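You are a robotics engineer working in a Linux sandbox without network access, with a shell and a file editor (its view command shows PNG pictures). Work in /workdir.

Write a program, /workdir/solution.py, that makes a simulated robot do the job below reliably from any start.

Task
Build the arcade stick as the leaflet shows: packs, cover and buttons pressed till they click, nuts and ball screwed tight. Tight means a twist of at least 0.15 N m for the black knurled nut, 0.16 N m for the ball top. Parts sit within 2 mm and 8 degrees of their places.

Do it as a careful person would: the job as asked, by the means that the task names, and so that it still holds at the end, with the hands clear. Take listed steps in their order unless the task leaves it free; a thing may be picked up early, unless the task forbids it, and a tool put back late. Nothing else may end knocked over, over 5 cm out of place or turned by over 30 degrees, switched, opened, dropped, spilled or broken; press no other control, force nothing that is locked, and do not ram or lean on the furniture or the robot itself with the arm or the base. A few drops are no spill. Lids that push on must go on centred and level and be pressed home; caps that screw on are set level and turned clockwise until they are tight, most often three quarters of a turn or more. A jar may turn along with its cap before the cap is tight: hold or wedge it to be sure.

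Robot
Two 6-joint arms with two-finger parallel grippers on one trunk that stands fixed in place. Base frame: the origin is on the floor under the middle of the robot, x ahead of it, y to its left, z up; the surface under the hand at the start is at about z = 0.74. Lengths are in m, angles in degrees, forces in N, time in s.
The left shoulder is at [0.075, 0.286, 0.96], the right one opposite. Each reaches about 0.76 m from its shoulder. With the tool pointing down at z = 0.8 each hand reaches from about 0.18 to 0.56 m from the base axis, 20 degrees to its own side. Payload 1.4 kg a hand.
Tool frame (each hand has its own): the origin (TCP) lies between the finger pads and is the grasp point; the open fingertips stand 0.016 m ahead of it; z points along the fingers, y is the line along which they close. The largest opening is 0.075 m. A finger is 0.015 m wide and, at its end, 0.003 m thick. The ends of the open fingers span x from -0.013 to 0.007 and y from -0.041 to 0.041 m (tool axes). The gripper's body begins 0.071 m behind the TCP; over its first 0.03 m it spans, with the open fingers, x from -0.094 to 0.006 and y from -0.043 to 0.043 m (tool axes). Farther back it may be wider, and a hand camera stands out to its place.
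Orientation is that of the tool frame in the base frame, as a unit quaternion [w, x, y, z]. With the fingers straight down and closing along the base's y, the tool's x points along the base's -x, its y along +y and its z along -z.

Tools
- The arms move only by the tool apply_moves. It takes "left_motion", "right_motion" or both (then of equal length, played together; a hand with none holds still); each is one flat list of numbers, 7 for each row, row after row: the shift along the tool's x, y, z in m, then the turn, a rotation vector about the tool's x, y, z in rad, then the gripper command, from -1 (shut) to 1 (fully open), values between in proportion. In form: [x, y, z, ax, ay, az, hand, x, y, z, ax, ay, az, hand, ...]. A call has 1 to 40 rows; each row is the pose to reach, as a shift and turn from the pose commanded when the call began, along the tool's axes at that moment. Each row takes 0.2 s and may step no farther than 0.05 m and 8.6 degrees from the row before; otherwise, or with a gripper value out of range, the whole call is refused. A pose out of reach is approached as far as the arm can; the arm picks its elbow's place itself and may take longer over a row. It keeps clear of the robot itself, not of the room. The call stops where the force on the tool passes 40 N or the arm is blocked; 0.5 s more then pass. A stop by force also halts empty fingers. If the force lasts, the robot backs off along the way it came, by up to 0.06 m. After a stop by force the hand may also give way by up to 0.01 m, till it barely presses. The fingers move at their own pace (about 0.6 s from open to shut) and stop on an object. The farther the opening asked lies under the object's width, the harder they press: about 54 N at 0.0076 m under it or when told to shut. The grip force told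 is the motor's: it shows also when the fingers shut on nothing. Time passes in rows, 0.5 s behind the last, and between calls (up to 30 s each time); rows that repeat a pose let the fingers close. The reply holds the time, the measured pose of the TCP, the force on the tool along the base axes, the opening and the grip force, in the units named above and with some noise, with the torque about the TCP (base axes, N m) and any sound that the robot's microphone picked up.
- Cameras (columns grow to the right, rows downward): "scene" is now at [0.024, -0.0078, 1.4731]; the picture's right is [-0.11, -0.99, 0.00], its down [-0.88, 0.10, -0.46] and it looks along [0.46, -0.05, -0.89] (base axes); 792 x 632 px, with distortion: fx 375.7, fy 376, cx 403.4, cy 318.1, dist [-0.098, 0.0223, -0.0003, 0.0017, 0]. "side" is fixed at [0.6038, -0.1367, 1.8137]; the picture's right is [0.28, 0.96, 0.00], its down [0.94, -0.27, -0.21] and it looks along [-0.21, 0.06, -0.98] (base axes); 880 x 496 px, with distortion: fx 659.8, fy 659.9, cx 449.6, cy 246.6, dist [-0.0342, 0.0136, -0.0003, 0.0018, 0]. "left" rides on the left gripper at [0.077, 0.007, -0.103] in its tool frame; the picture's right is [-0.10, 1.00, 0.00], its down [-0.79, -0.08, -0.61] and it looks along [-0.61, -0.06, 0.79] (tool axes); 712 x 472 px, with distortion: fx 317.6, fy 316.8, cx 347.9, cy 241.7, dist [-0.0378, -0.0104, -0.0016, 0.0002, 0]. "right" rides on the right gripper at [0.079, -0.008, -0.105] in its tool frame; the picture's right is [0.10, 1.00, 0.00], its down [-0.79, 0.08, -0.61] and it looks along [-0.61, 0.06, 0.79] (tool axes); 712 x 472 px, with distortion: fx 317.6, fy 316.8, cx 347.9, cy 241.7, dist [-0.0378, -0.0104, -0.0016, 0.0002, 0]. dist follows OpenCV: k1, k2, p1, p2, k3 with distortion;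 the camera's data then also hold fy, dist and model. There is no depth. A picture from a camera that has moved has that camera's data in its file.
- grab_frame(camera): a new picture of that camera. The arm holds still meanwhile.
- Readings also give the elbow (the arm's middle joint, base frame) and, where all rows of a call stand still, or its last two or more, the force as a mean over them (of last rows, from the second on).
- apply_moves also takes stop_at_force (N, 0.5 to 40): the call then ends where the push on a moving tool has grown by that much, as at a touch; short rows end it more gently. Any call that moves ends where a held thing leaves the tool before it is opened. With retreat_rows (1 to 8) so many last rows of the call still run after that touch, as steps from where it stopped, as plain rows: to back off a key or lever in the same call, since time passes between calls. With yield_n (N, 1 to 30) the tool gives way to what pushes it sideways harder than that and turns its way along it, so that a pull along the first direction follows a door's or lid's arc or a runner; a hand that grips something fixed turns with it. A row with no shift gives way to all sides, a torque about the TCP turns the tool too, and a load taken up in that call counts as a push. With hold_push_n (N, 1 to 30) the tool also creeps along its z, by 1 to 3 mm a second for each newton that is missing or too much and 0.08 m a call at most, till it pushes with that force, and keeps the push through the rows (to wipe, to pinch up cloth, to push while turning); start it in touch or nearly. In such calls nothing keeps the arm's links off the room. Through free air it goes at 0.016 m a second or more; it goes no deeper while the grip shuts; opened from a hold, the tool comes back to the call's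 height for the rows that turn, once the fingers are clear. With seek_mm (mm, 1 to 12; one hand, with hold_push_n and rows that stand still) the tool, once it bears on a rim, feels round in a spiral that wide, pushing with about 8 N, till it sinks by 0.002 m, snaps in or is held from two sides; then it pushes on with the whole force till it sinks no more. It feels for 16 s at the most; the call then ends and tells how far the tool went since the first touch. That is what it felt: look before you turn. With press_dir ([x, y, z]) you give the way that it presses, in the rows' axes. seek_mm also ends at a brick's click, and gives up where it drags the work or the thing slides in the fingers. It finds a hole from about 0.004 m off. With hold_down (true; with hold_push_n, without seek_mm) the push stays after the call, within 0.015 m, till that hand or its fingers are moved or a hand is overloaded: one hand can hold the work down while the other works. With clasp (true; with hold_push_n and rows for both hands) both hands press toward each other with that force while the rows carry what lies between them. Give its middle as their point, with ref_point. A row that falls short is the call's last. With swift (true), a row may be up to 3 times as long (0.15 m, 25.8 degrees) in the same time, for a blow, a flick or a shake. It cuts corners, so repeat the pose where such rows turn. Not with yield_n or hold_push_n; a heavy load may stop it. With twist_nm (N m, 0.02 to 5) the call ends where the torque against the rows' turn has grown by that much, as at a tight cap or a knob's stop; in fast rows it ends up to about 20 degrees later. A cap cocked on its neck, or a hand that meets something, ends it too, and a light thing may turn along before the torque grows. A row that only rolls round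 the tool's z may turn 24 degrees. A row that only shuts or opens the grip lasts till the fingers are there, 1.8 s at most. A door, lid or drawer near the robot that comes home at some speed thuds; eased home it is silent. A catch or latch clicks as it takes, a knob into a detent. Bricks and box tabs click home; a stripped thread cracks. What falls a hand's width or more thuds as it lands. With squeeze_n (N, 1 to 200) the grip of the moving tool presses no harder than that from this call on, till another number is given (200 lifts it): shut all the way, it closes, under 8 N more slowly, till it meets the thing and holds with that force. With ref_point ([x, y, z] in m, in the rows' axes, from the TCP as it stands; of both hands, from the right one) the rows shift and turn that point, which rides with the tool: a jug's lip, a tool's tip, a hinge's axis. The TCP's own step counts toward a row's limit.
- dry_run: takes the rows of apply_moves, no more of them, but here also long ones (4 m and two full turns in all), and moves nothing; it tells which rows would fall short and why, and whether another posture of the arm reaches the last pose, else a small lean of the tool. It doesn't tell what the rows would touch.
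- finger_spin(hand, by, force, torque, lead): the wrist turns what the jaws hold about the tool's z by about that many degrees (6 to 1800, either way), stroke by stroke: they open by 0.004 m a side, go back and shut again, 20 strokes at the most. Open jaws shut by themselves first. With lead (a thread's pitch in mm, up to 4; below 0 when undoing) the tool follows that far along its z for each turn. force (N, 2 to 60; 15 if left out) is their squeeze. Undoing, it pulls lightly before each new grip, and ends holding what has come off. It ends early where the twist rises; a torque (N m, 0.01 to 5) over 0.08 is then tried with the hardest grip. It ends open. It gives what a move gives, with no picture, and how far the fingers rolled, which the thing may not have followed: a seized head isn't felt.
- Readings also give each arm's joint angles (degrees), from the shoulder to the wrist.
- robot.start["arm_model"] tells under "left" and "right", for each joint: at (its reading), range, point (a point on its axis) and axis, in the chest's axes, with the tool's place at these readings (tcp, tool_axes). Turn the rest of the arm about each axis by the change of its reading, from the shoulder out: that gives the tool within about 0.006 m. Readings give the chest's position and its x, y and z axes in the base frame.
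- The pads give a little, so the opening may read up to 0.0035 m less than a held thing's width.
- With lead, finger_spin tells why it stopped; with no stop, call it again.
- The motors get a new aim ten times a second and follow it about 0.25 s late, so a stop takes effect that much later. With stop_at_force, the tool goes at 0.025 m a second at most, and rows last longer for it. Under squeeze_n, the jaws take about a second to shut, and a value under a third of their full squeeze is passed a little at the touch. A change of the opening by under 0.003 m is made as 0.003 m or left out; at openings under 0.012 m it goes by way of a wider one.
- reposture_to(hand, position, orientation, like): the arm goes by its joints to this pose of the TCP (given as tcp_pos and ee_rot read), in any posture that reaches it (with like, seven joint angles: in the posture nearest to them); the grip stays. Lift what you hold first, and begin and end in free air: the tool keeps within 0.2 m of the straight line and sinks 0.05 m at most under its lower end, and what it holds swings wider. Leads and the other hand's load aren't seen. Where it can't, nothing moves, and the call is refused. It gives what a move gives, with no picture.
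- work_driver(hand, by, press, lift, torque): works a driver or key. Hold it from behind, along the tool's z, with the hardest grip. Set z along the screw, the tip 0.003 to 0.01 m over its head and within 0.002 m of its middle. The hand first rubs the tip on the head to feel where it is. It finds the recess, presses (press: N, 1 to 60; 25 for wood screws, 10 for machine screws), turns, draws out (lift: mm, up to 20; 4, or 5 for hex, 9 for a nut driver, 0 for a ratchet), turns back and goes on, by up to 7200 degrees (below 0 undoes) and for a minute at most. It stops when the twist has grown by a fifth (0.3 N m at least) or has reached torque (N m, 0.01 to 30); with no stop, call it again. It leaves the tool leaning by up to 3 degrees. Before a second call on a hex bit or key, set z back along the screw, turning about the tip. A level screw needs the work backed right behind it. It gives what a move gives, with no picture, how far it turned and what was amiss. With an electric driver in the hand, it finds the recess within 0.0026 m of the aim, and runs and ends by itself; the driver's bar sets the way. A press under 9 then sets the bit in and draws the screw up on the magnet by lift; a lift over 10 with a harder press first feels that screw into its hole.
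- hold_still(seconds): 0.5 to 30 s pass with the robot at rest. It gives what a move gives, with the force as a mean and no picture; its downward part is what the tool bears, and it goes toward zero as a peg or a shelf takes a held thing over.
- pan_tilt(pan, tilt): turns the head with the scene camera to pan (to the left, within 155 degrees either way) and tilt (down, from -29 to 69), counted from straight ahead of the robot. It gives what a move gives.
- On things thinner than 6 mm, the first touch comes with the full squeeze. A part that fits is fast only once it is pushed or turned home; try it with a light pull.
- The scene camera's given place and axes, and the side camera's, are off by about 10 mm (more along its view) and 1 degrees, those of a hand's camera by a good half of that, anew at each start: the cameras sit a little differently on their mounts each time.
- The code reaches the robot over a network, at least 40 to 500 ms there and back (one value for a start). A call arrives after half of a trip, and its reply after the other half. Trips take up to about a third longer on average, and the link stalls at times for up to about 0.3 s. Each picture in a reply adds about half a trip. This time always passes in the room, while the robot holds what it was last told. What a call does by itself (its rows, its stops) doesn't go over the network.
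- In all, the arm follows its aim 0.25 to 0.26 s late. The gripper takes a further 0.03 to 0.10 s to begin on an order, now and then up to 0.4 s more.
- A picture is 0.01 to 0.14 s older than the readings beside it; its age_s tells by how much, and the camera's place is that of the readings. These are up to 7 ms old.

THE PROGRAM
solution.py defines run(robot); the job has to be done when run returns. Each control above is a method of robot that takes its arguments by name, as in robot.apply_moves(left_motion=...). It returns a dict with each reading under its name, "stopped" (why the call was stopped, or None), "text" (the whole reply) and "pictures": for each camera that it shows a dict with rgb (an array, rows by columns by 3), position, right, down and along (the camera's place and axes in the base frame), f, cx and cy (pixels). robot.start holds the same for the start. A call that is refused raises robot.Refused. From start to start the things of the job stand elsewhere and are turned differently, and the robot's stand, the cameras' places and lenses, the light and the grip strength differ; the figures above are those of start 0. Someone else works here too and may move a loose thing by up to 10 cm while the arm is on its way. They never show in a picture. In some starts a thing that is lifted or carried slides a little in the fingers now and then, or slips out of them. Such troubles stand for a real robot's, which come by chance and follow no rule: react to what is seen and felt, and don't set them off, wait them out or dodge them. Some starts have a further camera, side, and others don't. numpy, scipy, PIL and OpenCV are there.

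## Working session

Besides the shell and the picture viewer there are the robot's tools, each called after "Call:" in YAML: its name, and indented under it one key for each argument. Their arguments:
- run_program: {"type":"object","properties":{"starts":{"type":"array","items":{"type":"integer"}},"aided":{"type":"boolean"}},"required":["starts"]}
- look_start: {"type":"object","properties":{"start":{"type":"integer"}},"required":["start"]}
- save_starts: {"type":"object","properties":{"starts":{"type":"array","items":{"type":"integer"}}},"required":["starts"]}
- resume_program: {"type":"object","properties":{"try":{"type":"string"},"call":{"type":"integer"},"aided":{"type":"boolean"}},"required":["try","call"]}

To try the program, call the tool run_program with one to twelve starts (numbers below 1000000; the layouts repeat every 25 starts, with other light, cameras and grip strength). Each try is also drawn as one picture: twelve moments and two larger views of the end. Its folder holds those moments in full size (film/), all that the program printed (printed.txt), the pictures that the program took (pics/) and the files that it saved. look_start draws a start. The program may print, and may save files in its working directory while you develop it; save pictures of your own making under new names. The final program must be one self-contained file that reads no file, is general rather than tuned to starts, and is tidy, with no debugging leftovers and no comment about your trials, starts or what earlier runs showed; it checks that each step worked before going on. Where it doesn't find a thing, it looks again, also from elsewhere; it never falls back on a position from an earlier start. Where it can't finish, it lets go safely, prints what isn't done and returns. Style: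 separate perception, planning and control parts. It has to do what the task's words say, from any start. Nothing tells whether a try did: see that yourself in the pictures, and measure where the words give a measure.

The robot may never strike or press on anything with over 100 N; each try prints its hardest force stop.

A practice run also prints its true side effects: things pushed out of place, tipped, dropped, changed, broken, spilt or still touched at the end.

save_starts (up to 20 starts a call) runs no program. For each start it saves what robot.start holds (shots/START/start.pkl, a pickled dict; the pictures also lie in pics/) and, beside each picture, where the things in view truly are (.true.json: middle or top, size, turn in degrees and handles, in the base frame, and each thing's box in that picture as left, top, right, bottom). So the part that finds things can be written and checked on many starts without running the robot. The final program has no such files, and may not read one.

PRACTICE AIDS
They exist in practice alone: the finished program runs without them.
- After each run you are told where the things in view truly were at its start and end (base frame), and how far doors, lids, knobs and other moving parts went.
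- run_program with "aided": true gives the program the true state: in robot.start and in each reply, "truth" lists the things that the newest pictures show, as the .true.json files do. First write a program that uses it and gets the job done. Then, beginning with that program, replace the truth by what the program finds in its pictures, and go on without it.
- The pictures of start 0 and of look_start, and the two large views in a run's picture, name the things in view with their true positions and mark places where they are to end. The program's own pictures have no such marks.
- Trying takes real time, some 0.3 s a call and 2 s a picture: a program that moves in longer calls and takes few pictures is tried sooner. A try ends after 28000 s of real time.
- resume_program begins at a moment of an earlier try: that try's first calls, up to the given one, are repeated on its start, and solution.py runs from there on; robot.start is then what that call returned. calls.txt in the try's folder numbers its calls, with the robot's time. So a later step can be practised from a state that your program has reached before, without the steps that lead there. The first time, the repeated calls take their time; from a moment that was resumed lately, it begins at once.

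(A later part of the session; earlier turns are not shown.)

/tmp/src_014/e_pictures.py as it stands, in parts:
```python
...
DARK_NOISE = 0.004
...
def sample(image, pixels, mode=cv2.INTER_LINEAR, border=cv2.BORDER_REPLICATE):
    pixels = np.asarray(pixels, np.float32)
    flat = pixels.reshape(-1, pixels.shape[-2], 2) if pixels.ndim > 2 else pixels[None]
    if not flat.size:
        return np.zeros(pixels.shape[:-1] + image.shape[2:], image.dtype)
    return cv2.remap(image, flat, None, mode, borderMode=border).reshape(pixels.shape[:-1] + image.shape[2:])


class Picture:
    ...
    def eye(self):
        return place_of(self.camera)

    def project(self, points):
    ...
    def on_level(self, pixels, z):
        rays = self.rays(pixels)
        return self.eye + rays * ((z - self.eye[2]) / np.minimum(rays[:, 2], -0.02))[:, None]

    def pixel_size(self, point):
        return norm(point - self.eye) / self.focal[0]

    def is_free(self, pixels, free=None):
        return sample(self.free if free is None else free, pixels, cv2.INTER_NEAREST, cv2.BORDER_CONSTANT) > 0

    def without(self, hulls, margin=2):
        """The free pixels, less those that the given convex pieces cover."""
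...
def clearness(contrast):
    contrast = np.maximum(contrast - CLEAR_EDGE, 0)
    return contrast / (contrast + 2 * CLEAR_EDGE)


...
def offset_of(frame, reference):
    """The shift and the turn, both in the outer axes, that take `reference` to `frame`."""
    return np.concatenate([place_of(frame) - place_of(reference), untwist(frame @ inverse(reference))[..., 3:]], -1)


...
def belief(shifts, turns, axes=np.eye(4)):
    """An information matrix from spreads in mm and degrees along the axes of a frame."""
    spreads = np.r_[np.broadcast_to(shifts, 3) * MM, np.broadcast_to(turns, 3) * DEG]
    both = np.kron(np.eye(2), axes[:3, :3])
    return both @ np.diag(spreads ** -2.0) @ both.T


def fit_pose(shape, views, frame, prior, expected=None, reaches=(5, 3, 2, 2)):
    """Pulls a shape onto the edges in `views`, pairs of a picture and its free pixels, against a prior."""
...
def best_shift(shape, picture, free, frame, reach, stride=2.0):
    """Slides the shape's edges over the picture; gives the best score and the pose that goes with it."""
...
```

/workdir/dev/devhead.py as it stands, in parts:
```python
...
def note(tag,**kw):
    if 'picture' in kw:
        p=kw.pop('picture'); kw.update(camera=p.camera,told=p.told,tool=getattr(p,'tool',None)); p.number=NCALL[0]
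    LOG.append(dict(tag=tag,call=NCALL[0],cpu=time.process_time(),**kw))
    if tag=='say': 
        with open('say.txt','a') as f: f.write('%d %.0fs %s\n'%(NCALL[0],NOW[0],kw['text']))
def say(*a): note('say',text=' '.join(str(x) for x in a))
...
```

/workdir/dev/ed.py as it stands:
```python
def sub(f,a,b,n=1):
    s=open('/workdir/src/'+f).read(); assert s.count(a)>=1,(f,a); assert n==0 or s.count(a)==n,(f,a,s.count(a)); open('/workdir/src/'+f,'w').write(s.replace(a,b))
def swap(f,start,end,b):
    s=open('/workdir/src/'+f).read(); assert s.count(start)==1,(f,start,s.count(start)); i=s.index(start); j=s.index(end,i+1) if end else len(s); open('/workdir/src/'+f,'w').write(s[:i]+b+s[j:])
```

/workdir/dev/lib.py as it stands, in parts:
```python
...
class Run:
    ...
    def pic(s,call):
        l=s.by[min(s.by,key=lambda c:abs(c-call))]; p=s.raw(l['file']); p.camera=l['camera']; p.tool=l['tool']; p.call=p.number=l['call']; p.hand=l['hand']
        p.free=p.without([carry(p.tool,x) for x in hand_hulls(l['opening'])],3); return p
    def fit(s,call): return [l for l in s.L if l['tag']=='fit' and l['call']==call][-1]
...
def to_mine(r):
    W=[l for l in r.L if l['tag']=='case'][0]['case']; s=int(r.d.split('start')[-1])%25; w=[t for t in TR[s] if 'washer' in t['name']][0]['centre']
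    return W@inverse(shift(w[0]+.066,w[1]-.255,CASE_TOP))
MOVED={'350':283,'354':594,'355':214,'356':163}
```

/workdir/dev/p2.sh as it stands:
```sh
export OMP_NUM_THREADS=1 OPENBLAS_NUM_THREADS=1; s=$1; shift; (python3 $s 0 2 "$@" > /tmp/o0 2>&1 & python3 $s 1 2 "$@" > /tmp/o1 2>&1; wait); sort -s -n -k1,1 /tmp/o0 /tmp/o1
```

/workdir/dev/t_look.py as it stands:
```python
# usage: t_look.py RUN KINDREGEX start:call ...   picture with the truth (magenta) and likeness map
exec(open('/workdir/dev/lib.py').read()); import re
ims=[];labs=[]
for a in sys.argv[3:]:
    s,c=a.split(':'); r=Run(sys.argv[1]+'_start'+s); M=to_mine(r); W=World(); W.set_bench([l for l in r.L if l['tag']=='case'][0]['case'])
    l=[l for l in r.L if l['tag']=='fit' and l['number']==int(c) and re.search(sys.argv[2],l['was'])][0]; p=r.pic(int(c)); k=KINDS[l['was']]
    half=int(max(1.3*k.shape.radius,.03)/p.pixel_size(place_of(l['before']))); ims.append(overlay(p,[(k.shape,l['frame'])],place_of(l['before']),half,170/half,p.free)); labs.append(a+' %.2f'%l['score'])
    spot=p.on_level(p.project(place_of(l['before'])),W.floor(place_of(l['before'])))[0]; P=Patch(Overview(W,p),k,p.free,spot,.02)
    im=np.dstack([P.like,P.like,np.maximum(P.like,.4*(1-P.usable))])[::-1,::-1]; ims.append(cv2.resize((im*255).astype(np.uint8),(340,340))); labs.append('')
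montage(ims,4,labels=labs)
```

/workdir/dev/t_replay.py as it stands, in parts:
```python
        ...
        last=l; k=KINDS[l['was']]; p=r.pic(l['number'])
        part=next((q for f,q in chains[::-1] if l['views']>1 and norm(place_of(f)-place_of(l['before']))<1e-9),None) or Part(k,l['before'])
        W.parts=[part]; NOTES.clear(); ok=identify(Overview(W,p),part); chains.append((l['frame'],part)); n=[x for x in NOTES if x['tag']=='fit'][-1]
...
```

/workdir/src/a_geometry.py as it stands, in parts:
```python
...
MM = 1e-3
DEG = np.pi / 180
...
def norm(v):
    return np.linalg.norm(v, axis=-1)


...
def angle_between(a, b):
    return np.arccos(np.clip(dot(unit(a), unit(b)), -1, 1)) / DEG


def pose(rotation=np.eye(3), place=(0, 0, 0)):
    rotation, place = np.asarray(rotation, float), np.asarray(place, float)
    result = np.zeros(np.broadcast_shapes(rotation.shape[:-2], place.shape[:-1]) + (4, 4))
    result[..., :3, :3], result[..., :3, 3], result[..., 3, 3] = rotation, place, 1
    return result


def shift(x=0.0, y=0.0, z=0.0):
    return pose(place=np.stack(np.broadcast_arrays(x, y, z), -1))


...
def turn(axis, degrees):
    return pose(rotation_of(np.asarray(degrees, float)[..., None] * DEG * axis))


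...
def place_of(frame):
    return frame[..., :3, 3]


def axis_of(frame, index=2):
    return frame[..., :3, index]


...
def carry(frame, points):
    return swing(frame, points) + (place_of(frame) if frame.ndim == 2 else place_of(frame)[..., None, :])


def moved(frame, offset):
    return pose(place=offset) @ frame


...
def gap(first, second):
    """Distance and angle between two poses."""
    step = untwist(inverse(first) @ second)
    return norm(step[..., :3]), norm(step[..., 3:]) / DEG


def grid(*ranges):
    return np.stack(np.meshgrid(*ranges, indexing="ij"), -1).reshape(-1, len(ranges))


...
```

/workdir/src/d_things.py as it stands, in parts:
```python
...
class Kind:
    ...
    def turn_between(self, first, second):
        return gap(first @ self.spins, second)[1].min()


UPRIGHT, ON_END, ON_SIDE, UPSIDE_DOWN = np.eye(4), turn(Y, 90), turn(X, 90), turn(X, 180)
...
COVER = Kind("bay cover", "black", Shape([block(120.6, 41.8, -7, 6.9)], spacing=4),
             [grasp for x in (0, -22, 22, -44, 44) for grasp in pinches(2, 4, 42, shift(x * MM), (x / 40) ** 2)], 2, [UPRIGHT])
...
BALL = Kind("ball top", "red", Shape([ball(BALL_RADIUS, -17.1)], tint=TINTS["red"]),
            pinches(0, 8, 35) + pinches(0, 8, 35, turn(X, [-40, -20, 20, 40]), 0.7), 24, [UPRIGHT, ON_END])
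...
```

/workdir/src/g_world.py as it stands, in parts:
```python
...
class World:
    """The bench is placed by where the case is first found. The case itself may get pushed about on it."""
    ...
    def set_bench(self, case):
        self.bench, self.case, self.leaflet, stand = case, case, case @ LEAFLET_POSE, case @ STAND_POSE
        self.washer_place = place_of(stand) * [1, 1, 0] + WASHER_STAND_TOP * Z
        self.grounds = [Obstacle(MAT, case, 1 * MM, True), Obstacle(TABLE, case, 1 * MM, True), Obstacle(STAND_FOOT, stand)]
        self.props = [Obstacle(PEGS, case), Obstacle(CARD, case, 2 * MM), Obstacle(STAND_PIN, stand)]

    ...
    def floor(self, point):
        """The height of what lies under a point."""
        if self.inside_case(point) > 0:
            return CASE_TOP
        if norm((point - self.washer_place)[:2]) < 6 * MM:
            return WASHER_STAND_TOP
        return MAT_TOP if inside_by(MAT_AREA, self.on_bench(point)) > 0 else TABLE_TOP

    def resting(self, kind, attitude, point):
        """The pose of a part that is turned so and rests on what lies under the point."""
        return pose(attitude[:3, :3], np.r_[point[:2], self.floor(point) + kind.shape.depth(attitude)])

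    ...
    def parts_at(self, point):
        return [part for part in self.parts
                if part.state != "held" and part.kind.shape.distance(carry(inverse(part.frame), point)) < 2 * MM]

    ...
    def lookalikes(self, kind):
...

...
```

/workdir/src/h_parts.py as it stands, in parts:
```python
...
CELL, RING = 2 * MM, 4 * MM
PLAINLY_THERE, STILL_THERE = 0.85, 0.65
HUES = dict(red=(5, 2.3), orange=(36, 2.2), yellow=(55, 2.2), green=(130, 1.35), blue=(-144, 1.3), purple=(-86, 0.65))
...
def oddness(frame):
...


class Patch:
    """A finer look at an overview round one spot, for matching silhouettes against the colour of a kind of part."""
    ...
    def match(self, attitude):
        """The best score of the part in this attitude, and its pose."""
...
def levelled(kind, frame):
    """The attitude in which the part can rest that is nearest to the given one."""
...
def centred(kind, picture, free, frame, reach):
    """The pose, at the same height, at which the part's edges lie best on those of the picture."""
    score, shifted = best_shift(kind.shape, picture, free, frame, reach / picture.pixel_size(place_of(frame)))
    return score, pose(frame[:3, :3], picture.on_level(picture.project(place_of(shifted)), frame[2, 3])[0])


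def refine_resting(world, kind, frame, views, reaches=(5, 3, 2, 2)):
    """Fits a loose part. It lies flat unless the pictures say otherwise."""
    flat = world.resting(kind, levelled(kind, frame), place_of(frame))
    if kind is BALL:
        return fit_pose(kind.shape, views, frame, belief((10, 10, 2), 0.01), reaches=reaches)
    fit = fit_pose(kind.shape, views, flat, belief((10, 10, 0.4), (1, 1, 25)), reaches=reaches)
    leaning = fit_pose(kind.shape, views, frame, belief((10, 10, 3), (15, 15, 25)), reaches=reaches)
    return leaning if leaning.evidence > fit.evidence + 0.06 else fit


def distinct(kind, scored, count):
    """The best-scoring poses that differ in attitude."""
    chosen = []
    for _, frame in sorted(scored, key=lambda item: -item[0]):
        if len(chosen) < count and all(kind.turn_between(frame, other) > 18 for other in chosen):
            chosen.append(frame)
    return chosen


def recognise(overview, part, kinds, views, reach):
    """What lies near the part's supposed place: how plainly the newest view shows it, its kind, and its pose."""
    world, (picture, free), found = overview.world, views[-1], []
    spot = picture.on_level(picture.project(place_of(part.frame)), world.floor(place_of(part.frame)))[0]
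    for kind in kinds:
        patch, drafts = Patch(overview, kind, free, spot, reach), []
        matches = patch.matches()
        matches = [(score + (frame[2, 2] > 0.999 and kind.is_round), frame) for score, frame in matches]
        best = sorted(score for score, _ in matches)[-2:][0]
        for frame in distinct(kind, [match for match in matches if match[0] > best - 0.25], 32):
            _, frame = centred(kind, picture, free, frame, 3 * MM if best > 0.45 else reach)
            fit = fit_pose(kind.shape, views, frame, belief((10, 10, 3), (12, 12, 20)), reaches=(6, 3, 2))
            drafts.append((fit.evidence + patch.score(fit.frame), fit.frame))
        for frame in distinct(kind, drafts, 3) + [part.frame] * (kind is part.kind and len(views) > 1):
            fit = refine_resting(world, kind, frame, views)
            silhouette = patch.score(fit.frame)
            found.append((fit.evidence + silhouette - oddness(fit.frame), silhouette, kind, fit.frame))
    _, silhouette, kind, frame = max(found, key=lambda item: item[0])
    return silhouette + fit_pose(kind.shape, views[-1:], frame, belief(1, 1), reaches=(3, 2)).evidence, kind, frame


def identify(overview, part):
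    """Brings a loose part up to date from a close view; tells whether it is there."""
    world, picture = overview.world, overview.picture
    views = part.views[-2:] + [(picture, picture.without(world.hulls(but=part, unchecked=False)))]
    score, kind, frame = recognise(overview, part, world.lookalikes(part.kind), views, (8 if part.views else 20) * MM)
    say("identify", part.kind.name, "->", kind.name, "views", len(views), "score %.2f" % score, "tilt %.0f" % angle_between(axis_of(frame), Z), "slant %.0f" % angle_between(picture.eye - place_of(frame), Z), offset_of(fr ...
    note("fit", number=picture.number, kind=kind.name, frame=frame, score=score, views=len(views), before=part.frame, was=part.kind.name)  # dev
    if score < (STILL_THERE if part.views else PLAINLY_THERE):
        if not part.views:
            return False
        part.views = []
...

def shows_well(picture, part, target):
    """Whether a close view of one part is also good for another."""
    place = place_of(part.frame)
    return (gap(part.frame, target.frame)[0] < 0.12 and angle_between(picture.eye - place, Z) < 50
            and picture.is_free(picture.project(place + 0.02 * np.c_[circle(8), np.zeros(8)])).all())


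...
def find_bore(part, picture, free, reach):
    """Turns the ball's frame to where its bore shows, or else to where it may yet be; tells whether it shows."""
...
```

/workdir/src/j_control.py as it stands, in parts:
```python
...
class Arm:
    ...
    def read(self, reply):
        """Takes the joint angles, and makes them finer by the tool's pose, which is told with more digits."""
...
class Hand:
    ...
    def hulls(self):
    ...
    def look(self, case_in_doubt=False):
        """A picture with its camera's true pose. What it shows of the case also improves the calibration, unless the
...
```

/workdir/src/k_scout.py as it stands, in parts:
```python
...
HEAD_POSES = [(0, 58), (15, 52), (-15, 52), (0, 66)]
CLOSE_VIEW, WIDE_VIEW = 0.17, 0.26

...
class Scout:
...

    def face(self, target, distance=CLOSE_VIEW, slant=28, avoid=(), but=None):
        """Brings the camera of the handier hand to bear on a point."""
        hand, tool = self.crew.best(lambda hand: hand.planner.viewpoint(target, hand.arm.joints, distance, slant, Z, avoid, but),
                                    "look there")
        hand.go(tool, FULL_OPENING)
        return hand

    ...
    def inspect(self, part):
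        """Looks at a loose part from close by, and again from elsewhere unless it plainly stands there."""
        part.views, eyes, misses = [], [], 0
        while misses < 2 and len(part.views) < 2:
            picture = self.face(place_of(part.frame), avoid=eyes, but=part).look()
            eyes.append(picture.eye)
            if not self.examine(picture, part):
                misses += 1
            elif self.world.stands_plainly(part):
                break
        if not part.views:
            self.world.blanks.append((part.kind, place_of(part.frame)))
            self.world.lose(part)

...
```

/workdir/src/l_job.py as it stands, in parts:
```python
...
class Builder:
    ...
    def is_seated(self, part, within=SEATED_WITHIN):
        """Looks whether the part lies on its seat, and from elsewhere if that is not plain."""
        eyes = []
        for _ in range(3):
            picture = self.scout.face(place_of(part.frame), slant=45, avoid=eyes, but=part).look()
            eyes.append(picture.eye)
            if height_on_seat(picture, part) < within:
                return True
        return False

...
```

View /workdir/v/a.png

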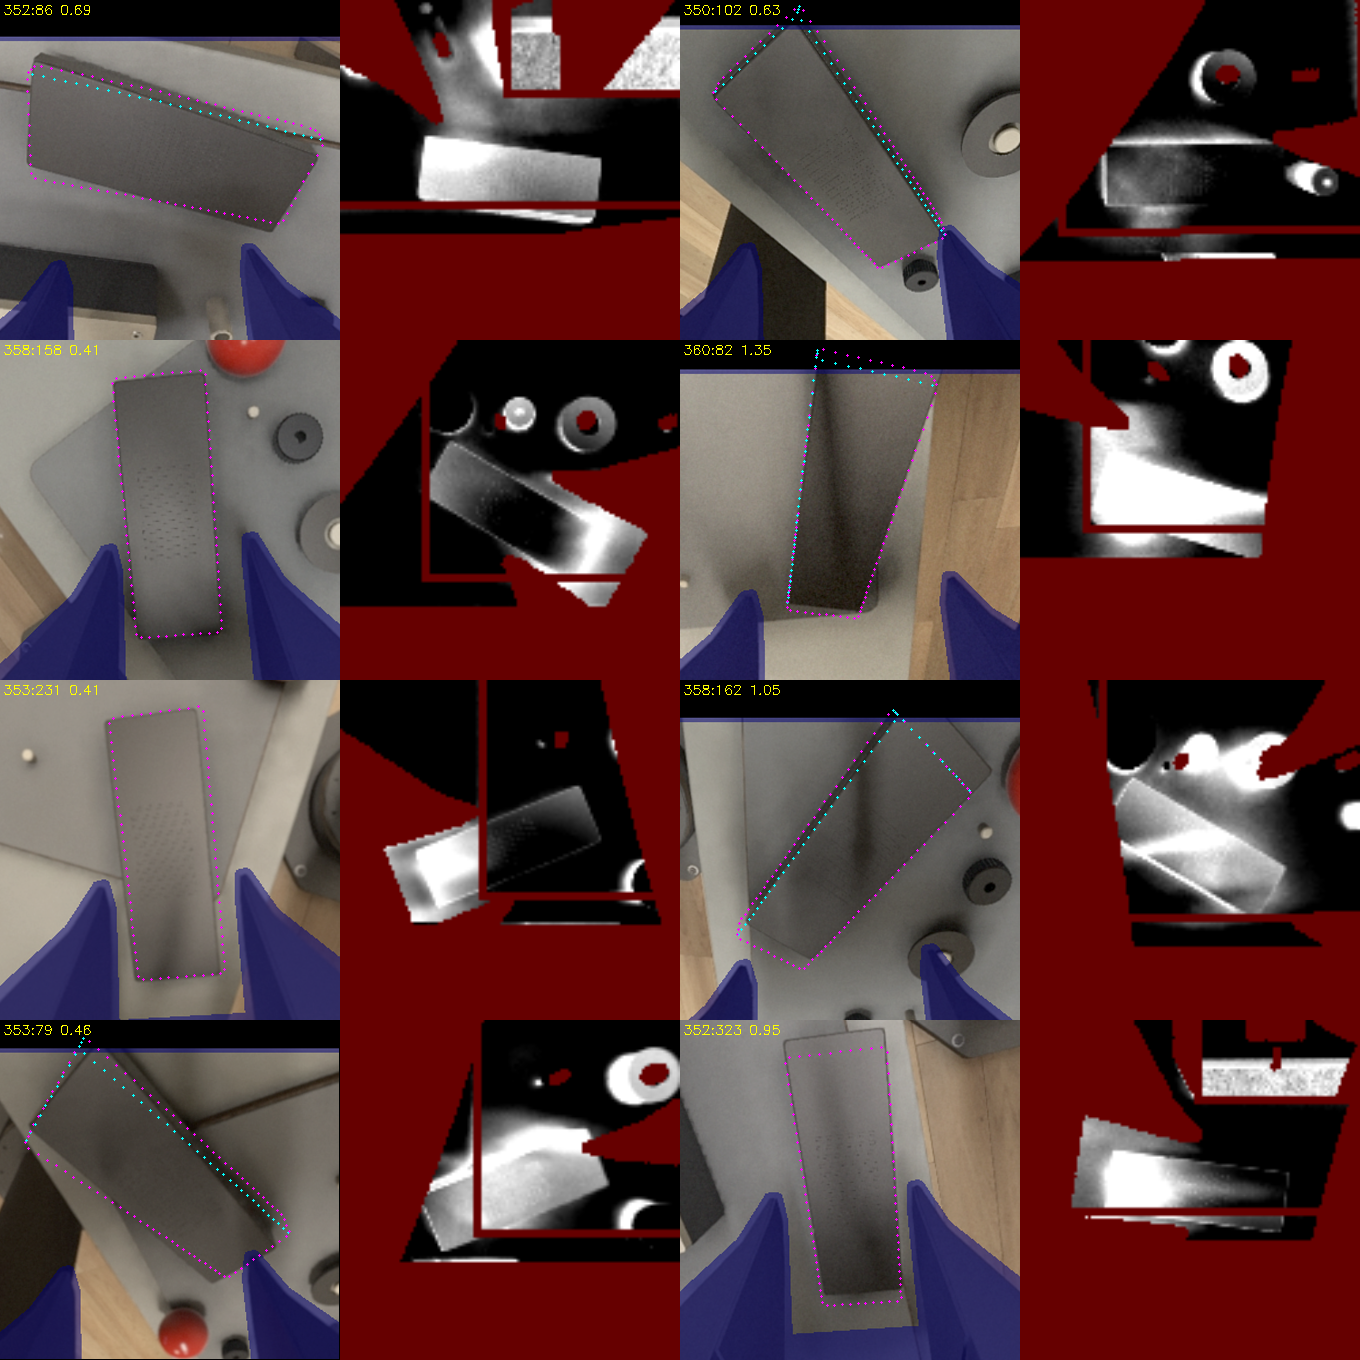

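```bash
cd /workdir; cp -r src /tmp/src_017; cat > /tmp/e.py <<'EOF'
exec(open('dev/ed.py').read())
sub('h_parts.py','''def refine_resting(''','''def search_top(kind, picture, free, frame, reach):
    """Scores and poses at which a box's top, level with that at `frame`, lies on edges. A glossy top shows little else."""
    corner = kind.shape.corners.max(0)
    half, sides = int((norm(corner) + reach) / MM), np.round(corner[:2] / MM).astype(int)
    steps = np.arange(-half, half + 1) * MM
    pixels = picture.project(place_of(frame) + grid(steps, steps, corner[2:]).reshape(len(steps), len(steps), 3))
    view = np.dstack([sample(np.log(picture.light.mean(-1) + DARK_NOISE), pixels), picture.is_free(pixels, free)])
    inner, found = half - int(norm(corner) / MM), []
    for yaw in np.arange(0, 180, 1.5):
        grey, shown = cv2.split(cv2.warpAffine(view, cv2.getRotationMatrix2D((half, half), -yaw, 1), view.shape[:2]))
        scores = 0
        for across, along in ((0, 1), (1, 0)):
            size = np.where(np.arange(2) == across, [[9], [2 * sides[along]], [1]], [[1], [1], [3]])
            change = abs(cv2.blur(np.roll(grey, 1, across) - np.roll(grey, -1, across), tuple(size[0])))
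            edges = cv2.blur(np.where(shown > 0.99, clearness(cv2.dilate(change, np.ones(size[2][::-1]))), 0.3), tuple(size[1]))
            scores = scores + (np.roll(edges, sides[across], across) + np.roll(edges, -sides[across], across)) / 4
        scores = scores[half - inner:half + inner + 1, half - inner:half + inner + 1]
        offset = (np.array(np.unravel_index(scores.argmax(), scores.shape)) - inner) * MM
        found.append((scores.max(), pose(place=place_of(frame)) @ turn(Z, yaw) @ shift(*offset)))
    return sorted(found, key=lambda item: -item[0])


def refine_resting(''')
EOF
python3 /tmp/e.py
cat > /tmp/t.py <<'EOF'
exec(open('/workdir/dev/lib.py').read())
for d in sorted(glob.glob('/workdir/runs/014*'))[int(sys.argv[1])::int(sys.argv[2])]:
    r=Run(d); M=to_mine(r); W=World(); W.set_bench([l for l in r.L if l['tag']=='case'][0]['case']); seen=set()
    for l in r.L:
        if l['call']>MOVED.get(d[-3:],1e9): break
        if l['tag']!='fit' or 'cover' not in l['was'] or l['number'] in seen or d[-3:]=='352' and 135<l['number']<300: continue
        seen.add(l['number']); p=r.pic(l['number']); T=[t for t in r.truths[l['number']] if 'cover' in t['name']]
        if not T: continue
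        t=T[0]; c=carry(M,np.array(t['centre'])); t0=time.time()
        F=search_top(COVER,p,p.free,W.resting(COVER,np.eye(4),place_of(l['before'])),.06); dt=time.time()-t0
        f=F[0][1]; ye=(np.arctan2(f[1,0],f[0,0])/DEG-t['yaw']+90)%180-90; fit=refine_resting(W,COVER,f,[(p,p.free)])
        other=[s for s,g in F if gap(f,g)[0]>.008 or COVER.turn_between(f,g)>6][0]
        print(d[-3:],l['number'],'%.2f (next %.2f)'%(F[0][0],other),(place_of(f)-c)/MM,'%.0f'%ye,'fit %.2f'%fit.evidence,(place_of(fit.frame)-c)/MM,'%.2fs'%dt)
EOF
bash dev/p2.sh /tmp/t.py
```

```text
350 100 0.93 (next 0.80) [0.14 0.13 0.  ] 0 fit 1.07 [ 1.31 -0.09  0.06] 0.15s
350 102 0.83 (next 0.69) [ 0.31 -1.1   0.  ] 0 fit 0.92 [-0.37 -1.58 -2.48] 0.15s
350 105 0.89 (next 0.72) [ 3.31 -0.1   0.  ] 0 fit 1.06 [1.71 0.37 0.13] 0.16s
350 107 0.92 (next 0.76) [-0.29 -0.63  0.  ] 0 fit 0.94 [-0.29  0.49  0.08] 0.15s
350 109 0.87 (next 0.73) [-0.1  -0.04  0.  ] 0 fit 0.78 [-0.3   1.12  0.02] 0.15s
351 70 0.90 (next 0.72) [-1.32  0.23  0.  ] 2 fit 0.89 [-0.87  0.62  2.7 ] 0.15s
351 72 0.90 (next 0.69) [-1.02 -0.16  0.  ] 0 fit 0.83 [-0.39 -0.29  0.1 ] 0.15s
351 74 0.89 (next 0.69) [ 0.8 -0.1  0. ] 0 fit 0.79 [0.7  0.57 0.09] 0.15s
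352 86 0.90 (next 0.79) [-0.19  0.42  0.  ] 2 fit 0.70 [-0.1  -0.1  -0.13] 0.15s
352 88 0.84 (next 0.72) [-0.45 -1.35  0.  ] 0 fit 0.98 [-1.29 -1.75 -3.19] 0.15s
352 95 0.72 (next 0.72) [ 143.15 -224.5    50.  ] 11 fit 0.18 [ 143.2  -224.92   49.98] 0.16s
352 98 0.67 (next 0.66) [ 147.44 -240.07   50.  ] -82 fit 0.19 [ 148.63 -241.09   50.02] 0.15s
352 104 0.71 (next 0.67) [311.88  17.21  -8.  ] 11 fit 0.38 [313.01  16.93  -8.  ] 0.15s
352 106 0.76 (next 0.66) [307.89  17.    -8.  ] 11 fit 0.35 [309.58  15.98  -8.93] 0.16s
352 128 0.68 (next 0.65) [ 0.55 -1.05  0.  ] -1 fit 0.88 [ 0.38 -0.21 -0.04] 0.15s
352 130 0.93 (next 0.76) [ 1.07 -1.11  0.  ] 0 fit 0.88 [ 0.23 -0.08 -0.15] 0.16s
352 307 0.69 (next 0.65) [-0.47 -0.93  0.  ] -1 fit 0.88 [-0.01 -0.48 -0.08] 0.16s
352 309 0.93 (next 0.76) [-0.94 -0.89  0.  ] 0 fit 0.90 [-0.16  0.25 -0.21] 0.14s
352 319 0.65 (next 0.61) [1.7  1.88 0.  ] 0 fit 0.85 [ 0.45  0.81 -0.16] 0.16s
352 321 0.91 (next 0.76) [-0.57  0.92  0.  ] 0 fit 1.01 [ 0.07  0.   -0.14] 0.15s
352 323 0.89 (next 0.71) [-0.81 -0.15  0.  ] 0 fit 0.79 [-0.74 -0.28  0.19] 0.14s
352 325 0.85 (next 0.72) [-1.14 -0.07  0.  ] 0 fit 0.72 [-0.29 -0.61  0.06] 0.15s
352 507 0.74 (next 0.63) [0.97 1.64 0.  ] -1 fit 1.03 [ 0.56  0.07 -0.16] 0.15s
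353 77 0.92 (next 0.78) [-1.35  0.1   0.  ] 0 fit 0.95 [ 0.11 -0.01  0.29] 0.15s
353 79 0.81 (next 0.69) [-0.04 -0.44  0.  ] 0 fit 0.78 [ 0.86 -0.24 -0.14] 0.15s
353 86 0.58 (next 0.53) [  66.4  -253.54    0.  ] -22 fit 0.37 [  66.65 -253.19   -0.43] 0.15s
353 89 0.55 (next 0.54) [ -27.5  -284.32    0.  ] 65 fit 0.15 [ -28.48 -284.69   -0.  ] 0.15s
353 94 0.54 (next 0.54) [ 385.02 -153.3    -8.  ] 68 fit 0.40 [ 385.11 -152.66   -7.96] 0.15s
353 96 0.52 (next 0.50) [ 356.02 -137.3    -8.  ] 68 fit 0.44 [ 356.44 -138.03   -8.03] 0.15s
353 117 0.58 (next 0.57) [ 120.04 -220.61   50.  ] -22 fit 0.36 [ 119.9  -219.19   49.34] 0.15s
353 120 0.70 (next 0.68) [ 150.25 -256.15   50.  ] 64 fit 0.25 [ 150.69 -256.12   49.01] 0.15s
353 124 0.81 (next 0.75) [ 205.51 -166.06    0.  ] -22 fit 0.45 [ 205.65 -164.58    2.62] 0.15s
353 126 0.65 (next 0.58) [ 251.1  -158.85    0.  ] 71 fit 0.20 [ 251.71 -159.2    -0.01] 0.16s
353 130 0.73 (next 0.66) [ 5.29 -6.63 -8.  ] -1 fit 0.70 [ 3.6  -4.75 -2.65] 0.15s
353 132 0.69 (next 0.64) [ 0.86  7.95 -8.  ] 0 fit 0.91 [ 1.86  1.21 -1.06] 0.14s
353 134 0.84 (next 0.70) [0.17 0.43 0.  ] -1 fit 0.81 [-0.16  0.61 -0.04] 0.16s
353 138 0.69 (next 0.63) [-2.22  2.43 -8.  ] -1 fit 0.74 [-1.81  3.29 -5.37] 0.14s
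353 140 0.74 (next 0.61) [ 7.13 -1.18 -8.  ] 0 fit 0.91 [ 1.74 -0.15 -1.25] 0.15s
353 144 0.77 (next 0.69) [-1.13 -4.09  0.  ] 0 fit 0.96 [ 0.9  -0.96 -0.16] 0.15s
353 146 0.67 (next 0.64) [ 1.51 -0.13  0.  ] 0 fit 0.62 [ 0.36  0.34 -0.05] 0.15s
353 148 0.88 (next 0.69) [2.98 1.66 0.  ] 0 fit 0.71 [2.61 1.03 0.31] 0.15s
353 152 0.88 (next 0.76) [-0.88 -2.1   0.  ] 0 fit 0.97 [ 0.69 -0.65 -0.19] 0.15s
353 154 0.75 (next 0.64) [ 1.43 -0.76  0.  ] 0 fit 0.58 [ 1.05 -0.2  -0.22] 0.16s
353 156 0.87 (next 0.66) [2.25 1.07 0.  ] 0 fit 0.62 [2.2  0.8  1.05] 0.14s
353 160 0.87 (next 0.77) [ 0.27 -1.94  0.  ] 2 fit 0.97 [ 0.91 -0.43 -0.17] 0.15s
353 162 0.75 (next 0.68) [ 0.78 -0.61  0.  ] -1 fit 0.63 [ 1.31 -0.24 -0.13] 0.15s
353 195 0.53 (next 0.53) [ 383.72 -146.57   -8.  ] 68 fit 0.49 [ 383.52 -146.19   -7.99] 0.16s
353 197 0.53 (next 0.53) [ 388.52 -210.77   -8.  ] 76 fit 0.18 [ 387.48 -211.47   -8.03] 0.16s
353 203 0.55 (next 0.53) [  94.67 -239.31    0.  ] 65 fit 0.35 [  95.43 -241.21    0.01] 0.15s
353 206 0.64 (next 0.60) [ 106.64 -131.37    0.  ] 24 fit 0.13 [ 106.34 -129.84    0.01] 0.16s
353 212 0.71 (next 0.66) [  66.34 -440.9     0.  ] -22 fit 0.74 [  67.08 -440.71   -2.69] 0.16s
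353 214 0.62 (next 0.60) [ 100.78 -473.1     0.  ] -73 fit 0.13 [  98.92 -472.56   49.99] 0.16s
353 227 0.92 (next 0.78) [-1.77  0.21  0.  ] 0 fit 0.96 [0.12 0.23 0.09] 0.16s
353 229 0.82 (next 0.72) [0.12 0.23 0.  ] 2 fit 0.78 [ 0.39  0.17 -0.06] 0.15s
353 231 0.87 (next 0.66) [2.67 2.28 0.  ] 0 fit 0.64 [2.29 1.57 1.36] 0.15s
354 87 0.92 (next 0.77) [0.16 1.1  0.  ] 0 fit 1.04 [ 0.18  0.09 -0.07] 0.15s
354 89 0.86 (next 0.69) [0.18 0.08 0.  ] 0 fit 0.88 [-0.08 -0.03  0.11] 0.15s
354 92 0.72 (next 0.59) [ 1.18 -1.92  0.  ] 0 fit 0.93 [-0.56  2.02 -3.3 ] 0.14s
354 94 0.91 (next 0.74) [-1.6  -2.66  0.  ] 0 fit 0.86 [-1.3  -2.55 -0.05] 0.15s
354 97 0.88 (next 0.70) [2.   0.37 0.  ] 0 fit 0.89 [ 0.82  0.65 -0.46] 0.15s
354 101 0.90 (next 0.73) [-1.   -0.63  0.  ] 0 fit 0.91 [ 0.28 -0.65 -0.35] 0.15s
354 103 0.81 (next 0.64) [ 0.45 -1.67  0.  ] 0 fit 0.91 [-0.81 -2.18 -3.05] 0.15s
354 106 0.72 (next 0.59) [ 0.45 -1.67  0.  ] 0 fit 0.91 [-0.87  1.66 -3.51] 0.15s
354 109 0.91 (next 0.72) [-0.9   1.27  0.  ] 0 fit 1.03 [ 0.28  0.08 -0.31] 0.15s
354 111 0.87 (next 0.69) [0.37 1.01 0.  ] 0 fit 0.80 [0.39 1.32 0.16] 0.16s
355 68 0.93 (next 0.82) [-1.57  0.8   0.  ] 0 fit 1.06 [ 0.17 -0.01  0.04] 0.15s
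355 70 0.80 (next 0.65) [ 0.17 -1.01  0.  ] 0 fit 0.92 [-0.53 -0.75  0.05] 0.15s
355 72 0.90 (next 0.69) [-0.09 -0.8   0.  ] 0 fit 0.78 [ 0.61 -0.07  0.01] 0.15s
356 69 0.92 (next 0.78) [0.56 0.13 0.  ] 0 fit 1.06 [ 1.12 -0.39  0.01] 0.16s
356 71 0.83 (next 0.69) [ 0.12 -1.39  0.  ] 0 fit 0.81 [ 0.64 -0.86  0.04] 0.15s
356 73 0.90 (next 0.78) [ 0.96 -0.16  0.  ] 0 fit 0.66 [ 0.86 -0.05  0.09] 0.14s
357 52 0.83 (next 0.70) [ 0.29 -2.26  0.  ] 0 fit 0.98 [ 0.26 -0.46 -0.23] 0.16s
357 77 0.92 (next 0.83) [-1.74  0.54  0.  ] 0 fit 1.03 [ 0.55 -0.17 -0.25] 0.15s
357 79 0.81 (next 0.68) [ 0.55 -2.17  0.  ] 0 fit 0.69 [-0.82 -2.34 -3.29] 0.14s
357 81 0.87 (next 0.71) [1.47 0.85 0.  ] 0 fit 0.74 [0.17 1.15 0.19] 0.15s
358 106 0.91 (next 0.73) [-0.26 -0.45  0.  ] 0 fit 0.87 [ 0.3  -0.67  0.19] 0.15s
358 108 0.89 (next 0.76) [-1.33 -1.38  0.  ] 0 fit 0.85 [-2.3  -1.71 -3.98] 0.15s
358 110 0.88 (next 0.67) [-0.68  0.78  0.  ] -1 fit 0.73 [-0.44  0.87  1.86] 0.14s
358 154 0.79 (next 0.65) [-0.99  0.64  0.  ] 0 fit 0.82 [-0.13 -0.1  -0.2 ] 0.15s
358 156 0.92 (next 0.73) [-1.24 -0.23  0.  ] 0 fit 0.81 [ 0.08  0.28 -0.24] 0.17s
358 158 0.87 (next 0.73) [-0.52 -0.68  0.  ] 0 fit 0.74 [-0.86 -1.15 -0.53] 0.16s
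358 162 0.78 (next 0.65) [ 0.84 -0.31  0.  ] 0 fit 0.98 [ 0.09 -0.32 -0.22] 0.15s
358 164 0.92 (next 0.73) [0.71 0.79 0.  ] 0 fit 0.80 [0.74 0.36 0.13] 0.15s
358 166 0.87 (next 0.72) [-1.29 -0.79  0.  ] 0 fit 0.80 [-1.08 -0.59 -1.05] 0.15s
358 170 0.76 (next 0.64) [ 0.14 -0.46  0.  ] -2 fit 0.98 [ 0.21 -0.61 -0.3 ] 0.16s
358 172 0.92 (next 0.73) [-0.93 -0.35  0.  ] 0 fit 0.80 [0.44 0.17 0.04] 0.15s
358 174 0.87 (next 0.73) [-0.06 -0.64  0.  ] 0 fit 0.73 [-0.72 -1.28 -0.24] 0.15s
358 521 0.83 (next 0.73) [-0.04 -0.66  0.  ] 2 fit 1.09 [-0.33 -0.06 -0.05] 0.15s
359 68 0.93 (next 0.79) [-0.3   1.11  0.  ] 0 fit 1.05 [ 0.98  0.4  -0.28] 0.15s
359 70 0.81 (next 0.68) [ 1.98 -0.61  0.  ] 0 fit 0.82 [ 1.18 -0.59 -1.46] 0.16s
359 72 0.82 (next 0.72) [1.97 0.48 0.  ] 0 fit 0.71 [ 1.97  0.12 -0.  ] 0.15s
360 80 0.90 (next 0.80) [-0.65  0.83  0.  ] 0 fit 0.87 [-0.09  0.38  0.15] 0.16s
360 82 0.75 (next 0.64) [0.71 0.77 0.  ] 0 fit 1.00 [ 0.04  0.6  -0.21] 0.15s
360 84 0.83 (next 0.65) [-0.4   2.39  0.  ] 0 fit 0.71 [-0.48  0.81  0.09] 0.16s
361 54 0.77 (next 0.65) [ 2.62 -0.2   0.  ] -0 fit 0.73 [1.06 6.37 4.76] 0.15s
361 70 0.93 (next 0.80) [-1.79  0.27  0.  ] 1 fit 0.98 [ 0.22  0.86 -0.01] 0.16s
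361 72 0.86 (next 0.74) [ 1.23 -1.96  0.  ] -0 fit 0.79 [ 1.08 -2.66 -0.92] 0.16s
361 74 0.87 (next 0.80) [0.58 0.02 0.  ] -0 fit 0.70 [1.03 0.43 0.08] 0.16s
```

```bash
cd /workdir; cat > /tmp/e.py <<'EOF'
exec(open('dev/ed.py').read())
sub('h_parts.py','PLAINLY_THERE, STILL_THERE = 0.85, 0.65','PLAINLY_THERE, STILL_THERE, GLOSS_ALLOWANCE = 0.85, 0.5, 0.2')
swap('h_parts.py','def search_top(','def shows_well(','''def distinct(kind, scored, count):
    """The best-scoring poses that differ in attitude."""
    chosen = []
    for _, frame in sorted(scored, key=lambda item: -item[0]):
        if len(chosen) < count and all(kind.turn_between(frame, other) > 18 for other in chosen):
            chosen.append(frame)
    return chosen


def drafts_by_silhouette(patch, views, reach):
    """Scores and poses that suit the colours in the newest view and the edges in all."""
    kind, drafts = patch.kind, []
    matches = [(score + (frame[2, 2] > 0.999 and kind.is_round), frame) for score, frame in patch.matches()]
    best = sorted(score for score, _ in matches)[-2:][0]
    for frame in distinct(kind, [match for match in matches if match[0] > best - 0.25], 32):
        frame = centred(kind, *views[-1], frame, 3 * MM if best > 0.45 else reach)
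        fit = fit_pose(kind.shape, views, frame, belief((10, 10, 3), (12, 12, 20)), reaches=(6, 3, 2))
        drafts.append((fit.evidence + patch.score(fit.frame), fit.frame))
    return drafts


def drafts_by_top(kind, picture, free, frame, reach):
    """Scores and poses at which a box's top, level with that at `frame`, lies on edges. A glossy box shows little else."""
    corner = kind.shape.corners.max(0)
    sides, inner, half = np.round(corner[:2] / MM).astype(int), int(reach / MM), int((norm(corner) + reach) / MM)
    steps, near = np.arange(-half, half + 1) * MM, slice(half - inner, half + inner + 1)
    pixels = picture.project(place_of(frame) + grid(steps, steps, corner[2:]).reshape(len(steps), len(steps), 3))
    view, drafts = np.dstack([sample(np.log(picture.light.mean(-1) + DARK_NOISE), pixels), picture.is_free(pixels, free)]), []

    def on_two_sides(grey, shown, apart, length):
        change = abs(cv2.blur(np.roll(grey, 1, 0) - np.roll(grey, -1, 0), (9, 1)))
        edges = cv2.blur(np.where(shown > 0.99, clearness(cv2.dilate(change, np.ones((3, 1)))), 0.3), (2 * length, 1))
        return (np.roll(edges, apart, 0) + np.roll(edges, -apart, 0))[near, near]

    for yaw in np.arange(0, 180, 1.5):
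        grey, shown = cv2.split(cv2.warpAffine(view, cv2.getRotationMatrix2D((half, half), -yaw, 1), view.shape[:2]))
        scores = on_two_sides(grey, shown, *sides) + on_two_sides(grey.T, shown.T, *sides[::-1]).T
        offset = np.subtract(np.unravel_index(scores.argmax(), scores.shape), inner) * MM
        drafts.append((scores.max(), pose(place=place_of(frame)) @ turn(Z, yaw) @ shift(*offset)))
    return drafts


def refine_resting(world, kind, frame, views):
    """Fits a loose part. It lies flat unless the pictures plainly say otherwise."""
    flat = world.resting(kind, levelled(kind, frame), place_of(frame))
    if kind is BALL:
        fit = fit_pose(kind.shape, views, pose(frame[:3, :3], place_of(flat)), belief((10, 10, 0.6), 0.01))
        leaning = fit_pose(kind.shape, views, frame, belief((10, 10, 3), 0.01))
    else:
        fit = fit_pose(kind.shape, views, flat, belief((10, 10, 0.4), (1, 1, 25)))
        leaning = fit_pose(kind.shape, views, frame, belief((10, 10, 3), (15, 15, 25)))
    is_unlike = angle_between(leaning.frame[2, :3], fit.frame[2, :3]) > 7 or abs(leaning.frame[2, 3] - fit.frame[2, 3]) > 4.5 * MM
    return leaning if is_unlike and leaning.evidence > fit.evidence + 0.06 else fit


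def recognise(overview, part, views, reach):
    """What lies near the part's supposed place: how plainly the newest view shows it, its kind, and its pose."""
    world, (picture, free), found = overview.world, views[-1], []
    spot = picture.on_level(picture.project(place_of(part.frame)), world.floor(place_of(part.frame)))[0]
    for kind in world.lookalikes(part.kind):
        patch = Patch(overview, kind, free, spot, reach)
        if kind is COVER:
            drafts = drafts_by_top(kind, picture, free, world.resting(kind, UPRIGHT, place_of(part.frame)), 3 * reach)
        else:
            drafts = drafts_by_silhouette(patch, views, reach)
        for frame in distinct(kind, drafts, 3) + [part.frame] * (kind is part.kind and len(views) > 1):
            fit = refine_resting(world, kind, frame, views)
            silhouette = GLOSS_ALLOWANCE if kind is COVER else patch.score(fit.frame)
            found.append((fit.evidence + silhouette - oddness(fit.frame), silhouette, kind, fit.frame))
    _, silhouette, kind, frame = max(found, key=lambda item: item[0])
    return silhouette + fit_pose(kind.shape, views[-1:], frame, belief(1, 1), reaches=(3, 2)).evidence, kind, frame


def identify(overview, part):
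    """Brings a loose part up to date from a close view; tells whether it is there. Earlier views count unless it has moved."""
    world, picture = overview.world, overview.picture
    views = [(picture, picture.without(world.hulls(but=part, unchecked=False)))]
    score, kind, frame = recognise(overview, part, views, 20 * MM)
    if part.views:
        known = recognise(overview, part, part.views[-2:] + views, 8 * MM)
        if known[0] > STILL_THERE and (known[0] > score - 0.25 or gap(frame, known[2])[0] < 4 * MM):
            (score, kind, frame), views = known, part.views[-2:] + views
    say("identify", part.kind.name, "->", kind.name, "views", len(views), "score %.2f" % score, "tilt %.0f" % angle_between(axis_of(frame), Z), "slant %.0f" % angle_between(picture.eye - place_of(frame), Z), offset_of(frame, part.frame)[:3] / MM, place_of(frame) / MM)  # dev
    note("fit", number=picture.number, kind=kind.name, frame=frame, score=score, views=len(views), before=part.frame, was=part.kind.name, had=len(part.views))  # dev
    if len(views) == 1 and score < PLAINLY_THERE:
        part.views = []
        return False
    if kind is BALL and part.kind is BALL:
        frame = pose(part.frame[:3, :3], place_of(frame))
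    part.kind, part.frame, part.views, part.support = kind, frame, views, score
    for other in world.parts_at(place_of(frame)):
        if other.state == "loose" and not other.views:
            world.parts.remove(other)
    if kind is BALL:
        find_bore(part, *views[-1], 2 * MM)
    return True


''')
sub('h_parts.py','''    score, shifted = best_shift(kind.shape, picture, free, frame, reach / picture.pixel_size(place_of(frame)))
    return score, pose(''','''    _, shifted = best_shift(kind.shape, picture, free, frame, reach / picture.pixel_size(place_of(frame)))
    return pose(''')
sub('k_scout.py','''picture = self.face(place_of(part.frame), avoid=eyes, but=part).look()
            eyes.append(picture.eye)
            if not self.examine''','''picture = self.face(place_of(part.frame), CLOSE_VIEW + part.kind.shape.radius, avoid=eyes, but=part).look()
            eyes.append(picture.eye)
            if not self.examine''')
sub('k_scout.py','CLOSE_VIEW, WIDE_VIEW = 0.17, 0.26','CLOSE_VIEW, WIDE_VIEW = 0.155, 0.26')
sub('k_scout.py','def face(self, target, distance=CLOSE_VIEW, slant=28, avoid=(), but=None):','def face(self, target, distance, slant, avoid=(), but=None):')
sub('k_scout.py','CLOSE_VIEW + part.kind.shape.radius, avoid=eyes, but=part)','CLOSE_VIEW + part.kind.shape.radius, 28, eyes, part)')
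sub('l_job.py','self.scout.face(place_of(part.frame), slant=45, avoid=eyes, but=part)','self.scout.face(place_of(part.frame), CLOSE_VIEW + 0.015, 45, eyes, part)')
EOF
python3 /tmp/e.py; sed -i "s/if l\['views'\]>1 and/if l.get('had',l['views']-1)>0 and/" dev/t_replay.py; bash dev/p2.sh dev/t_replay.py 014 'cover|nut|washer|ball|sleeve'
```

```text
350 274 BAD knurled nut >   True v1 1.56(1.26) [-0.88 -1.23 -4.  ] tilt 180/90 yaw 0 slant 13
352 72 BAD dust washer >   False v0 0.46(0.46) [-2.28 -0.82 -0.3 ] tilt 0/0 yaw 0 slant 16
352 325 BAD shaft sleeve >   False v0 0.58(1.05) [3.89 2.94 0.5 ] tilt 0/0 yaw 0 slant 25
352 378 BAD knurled nut >   True v1 1.27(1.27) [-2.6  -1.45  3.21] tilt 17/14 yaw 0 slant 23
352 507 BAD shaft sleeve >   False v0 0.72(1.16) [ 2.37  0.31 -2.9 ] tilt 4/0 yaw 0 slant 31
353 59 BAD dust washer >   True v1 0.92(0.92) [-0.1   5.23  2.02] tilt 20/0 yaw 0 slant 34
353 124 BAD shaft sleeve >   False v0 0.68(0.71) [6.48 1.02 0.5 ] tilt 0/0 yaw 0 slant 48
353 134 BAD bay cover >   False v0 0.65(0.48) [-21.68  44.08  -8.  ] tilt 0/0 yaw 68 slant 35
353 416 BAD dust washer >   True v2 1.19(1.23) [-1.44 -0.23  1.59] tilt 9/0 yaw 0 slant 23
357 34 BAD dust washer >   True v1 1.25(1.25) [-1.3   5.43  2.35] tilt 18/0 yaw 0 slant 35
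357 99 BAD shaft sleeve >   False v0 0.76(0.76) [ 4.33 -1.55  0.5 ] tilt 0/0 yaw 0 slant 48
358 72 BAD ball top > red button TRUE ball top True v1 1.73(1.73) [3.83 1.35 2.46] tilt 40/0 yaw 0 slant 44
359 52 BAD dust washer >   True v1 1.02(1.02) [ 7.42 -0.73  0.92] tilt 10/0 yaw 0 slant 38
359 108 BAD knurled nut >   True v2 1.17(1.74) [ 2.59  0.25 -1.6 ] tilt 42/90 yaw 0 slant 24
359 169 BAD knurled nut >   True v1 1.58(1.51) [ 3.8   0.28 -0.12] tilt 90/90 yaw 0 slant 24
359 173 BAD knurled nut >   True v1 1.58(1.75) [ 1.61  0.77 -3.99] tilt 180/90 yaw 0 slant 23
359 175 BAD knurled nut >   True v2 1.06(1.17) [ 2.2  -1.05 -3.2 ] tilt 36/90 yaw 0 slant 39
359 177 BAD knurled nut >   True v3 0.80(1.12) [ 2.06 -0.83 -2.48] tilt 42/90 yaw 0 slant 61
360 54 BAD dust washer >   False v0 0.66(0.66) [-5.01 -0.87 -0.3 ] tilt 0/0 yaw 0 slant 20
360 138 BAD knurled nut >   False v0 0.85(0.92) [-0.76  0.04 -2.  ] tilt 0/43 yaw 0 slant 24
360 141 BAD knurled nut >   False v0 0.35(0.56) [-0.76  0.04 -2.  ] tilt 0/43 yaw 0 slant 32
360 159 BAD knurled nut >   True v2 0.64(0.63) [  4.12 -10.26   1.94] tilt 90/43 yaw 0 slant 31
360 171 BAD knurled nut >   False v0 0.76(0.76) [-0.9   0.16 -0.02] tilt 42/43 yaw 0 slant 18
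360 174 BAD knurled nut >   False v0 0.84(0.91) [-0.9   0.16 -0.02] tilt 42/43 yaw 0 slant 31
360 177 BAD knurled nut >   True v1 0.92(0.74) [1.02 0.87 1.91] tilt 90/43 yaw 0 slant 39
360 185 BAD knurled nut >   True v2 0.63(0.74) [ 8.57 -3.06 -2.82] tilt 8/43 yaw 0 slant 32
360 193 BAD knurled nut >   False v0 0.64(0.49) [1.02 0.69 0.21] tilt 42/43 yaw 0 slant 32
360 207 BAD knurled nut >   False v0 0.57(0.69) [0.07 1.06 0.19] tilt 42/43 yaw 0 slant 32
360 215 BAD knurled nut >   True v2 0.59(0.62) [  5.3  -11.02   1.91] tilt 90/43 yaw 0 slant 32
360 218 BAD knurled nut >   True v1 0.98(1.05) [ 2.62 -2.22  1.9 ] tilt 90/43 yaw 0 slant 46
360 220 BAD knurled nut >   True v2 0.79(0.60) [ 0.82  1.77 -1.94] tilt 0/43 yaw 0 slant 32
360 228 BAD knurled nut >   False v0 0.74(0.82) [-0.11  0.52  0.3 ] tilt 42/43 yaw 0 slant 24
360 231 BAD knurled nut >   False v0 0.38(0.38) [-0.11  0.52  0.3 ] tilt 42/43 yaw 0 slant 32
360 239 BAD dust washer >  TRUE knurled nut False v0 0.82(0.82) [ 3.16 -5.35 -8.  ] tilt 0/43 yaw 0 slant 46
360 345 BAD dust washer >   False v0 0.52(0.52) [ 0.05  1.45 -0.3 ] tilt 0/0 yaw 0 slant 32
360 345 BAD knurled nut >  TRUE dust washer False v0 0.57(0.57) [-8.75 -9.72 -3.  ] tilt 0/0 yaw 0 slant 32
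361 54 BAD bay cover >   True v1 0.91(0.71) [1.06 6.37 4.76] tilt 1/0 yaw -0 slant 41
361 108 BAD shaft sleeve >   False v0 0.61(1.11) [3.15 2.64 0.5 ] tilt 0/0 yaw 0 slant 26
361 289 BAD dust washer >   True v1 1.12(1.12) [-2.32  2.27 -4.03] tilt 4/0 yaw 0 slant 35
361 363 BAD ball top >   True v1 1.61(1.60) [ 3.43 -3.76 -4.86] tilt 0/0 yaw 0 slant 49
361 371 BAD ball top > red button TRUE ball top True v2 1.04(1.55) [ 1.5  -0.3  -6.75] tilt 168/0 yaw 0 slant 53
361 381 BAD ball top >   True v1 1.64(1.63) [ 3.4  -2.61 -6.13] tilt 0/0 yaw 0 slant 45
999 221 real 24 bad; median err 0.82 absent scores [] 217s
999 174 real 18 bad; median err 1.07 absent scores [] 158s
```

```bash
cd /workdir; python3 dev/t_look.py 014 nut 350:274 359:108 359:169 359:173 359:175 360:138 360:171 360:159
```

```text
(no output)
```

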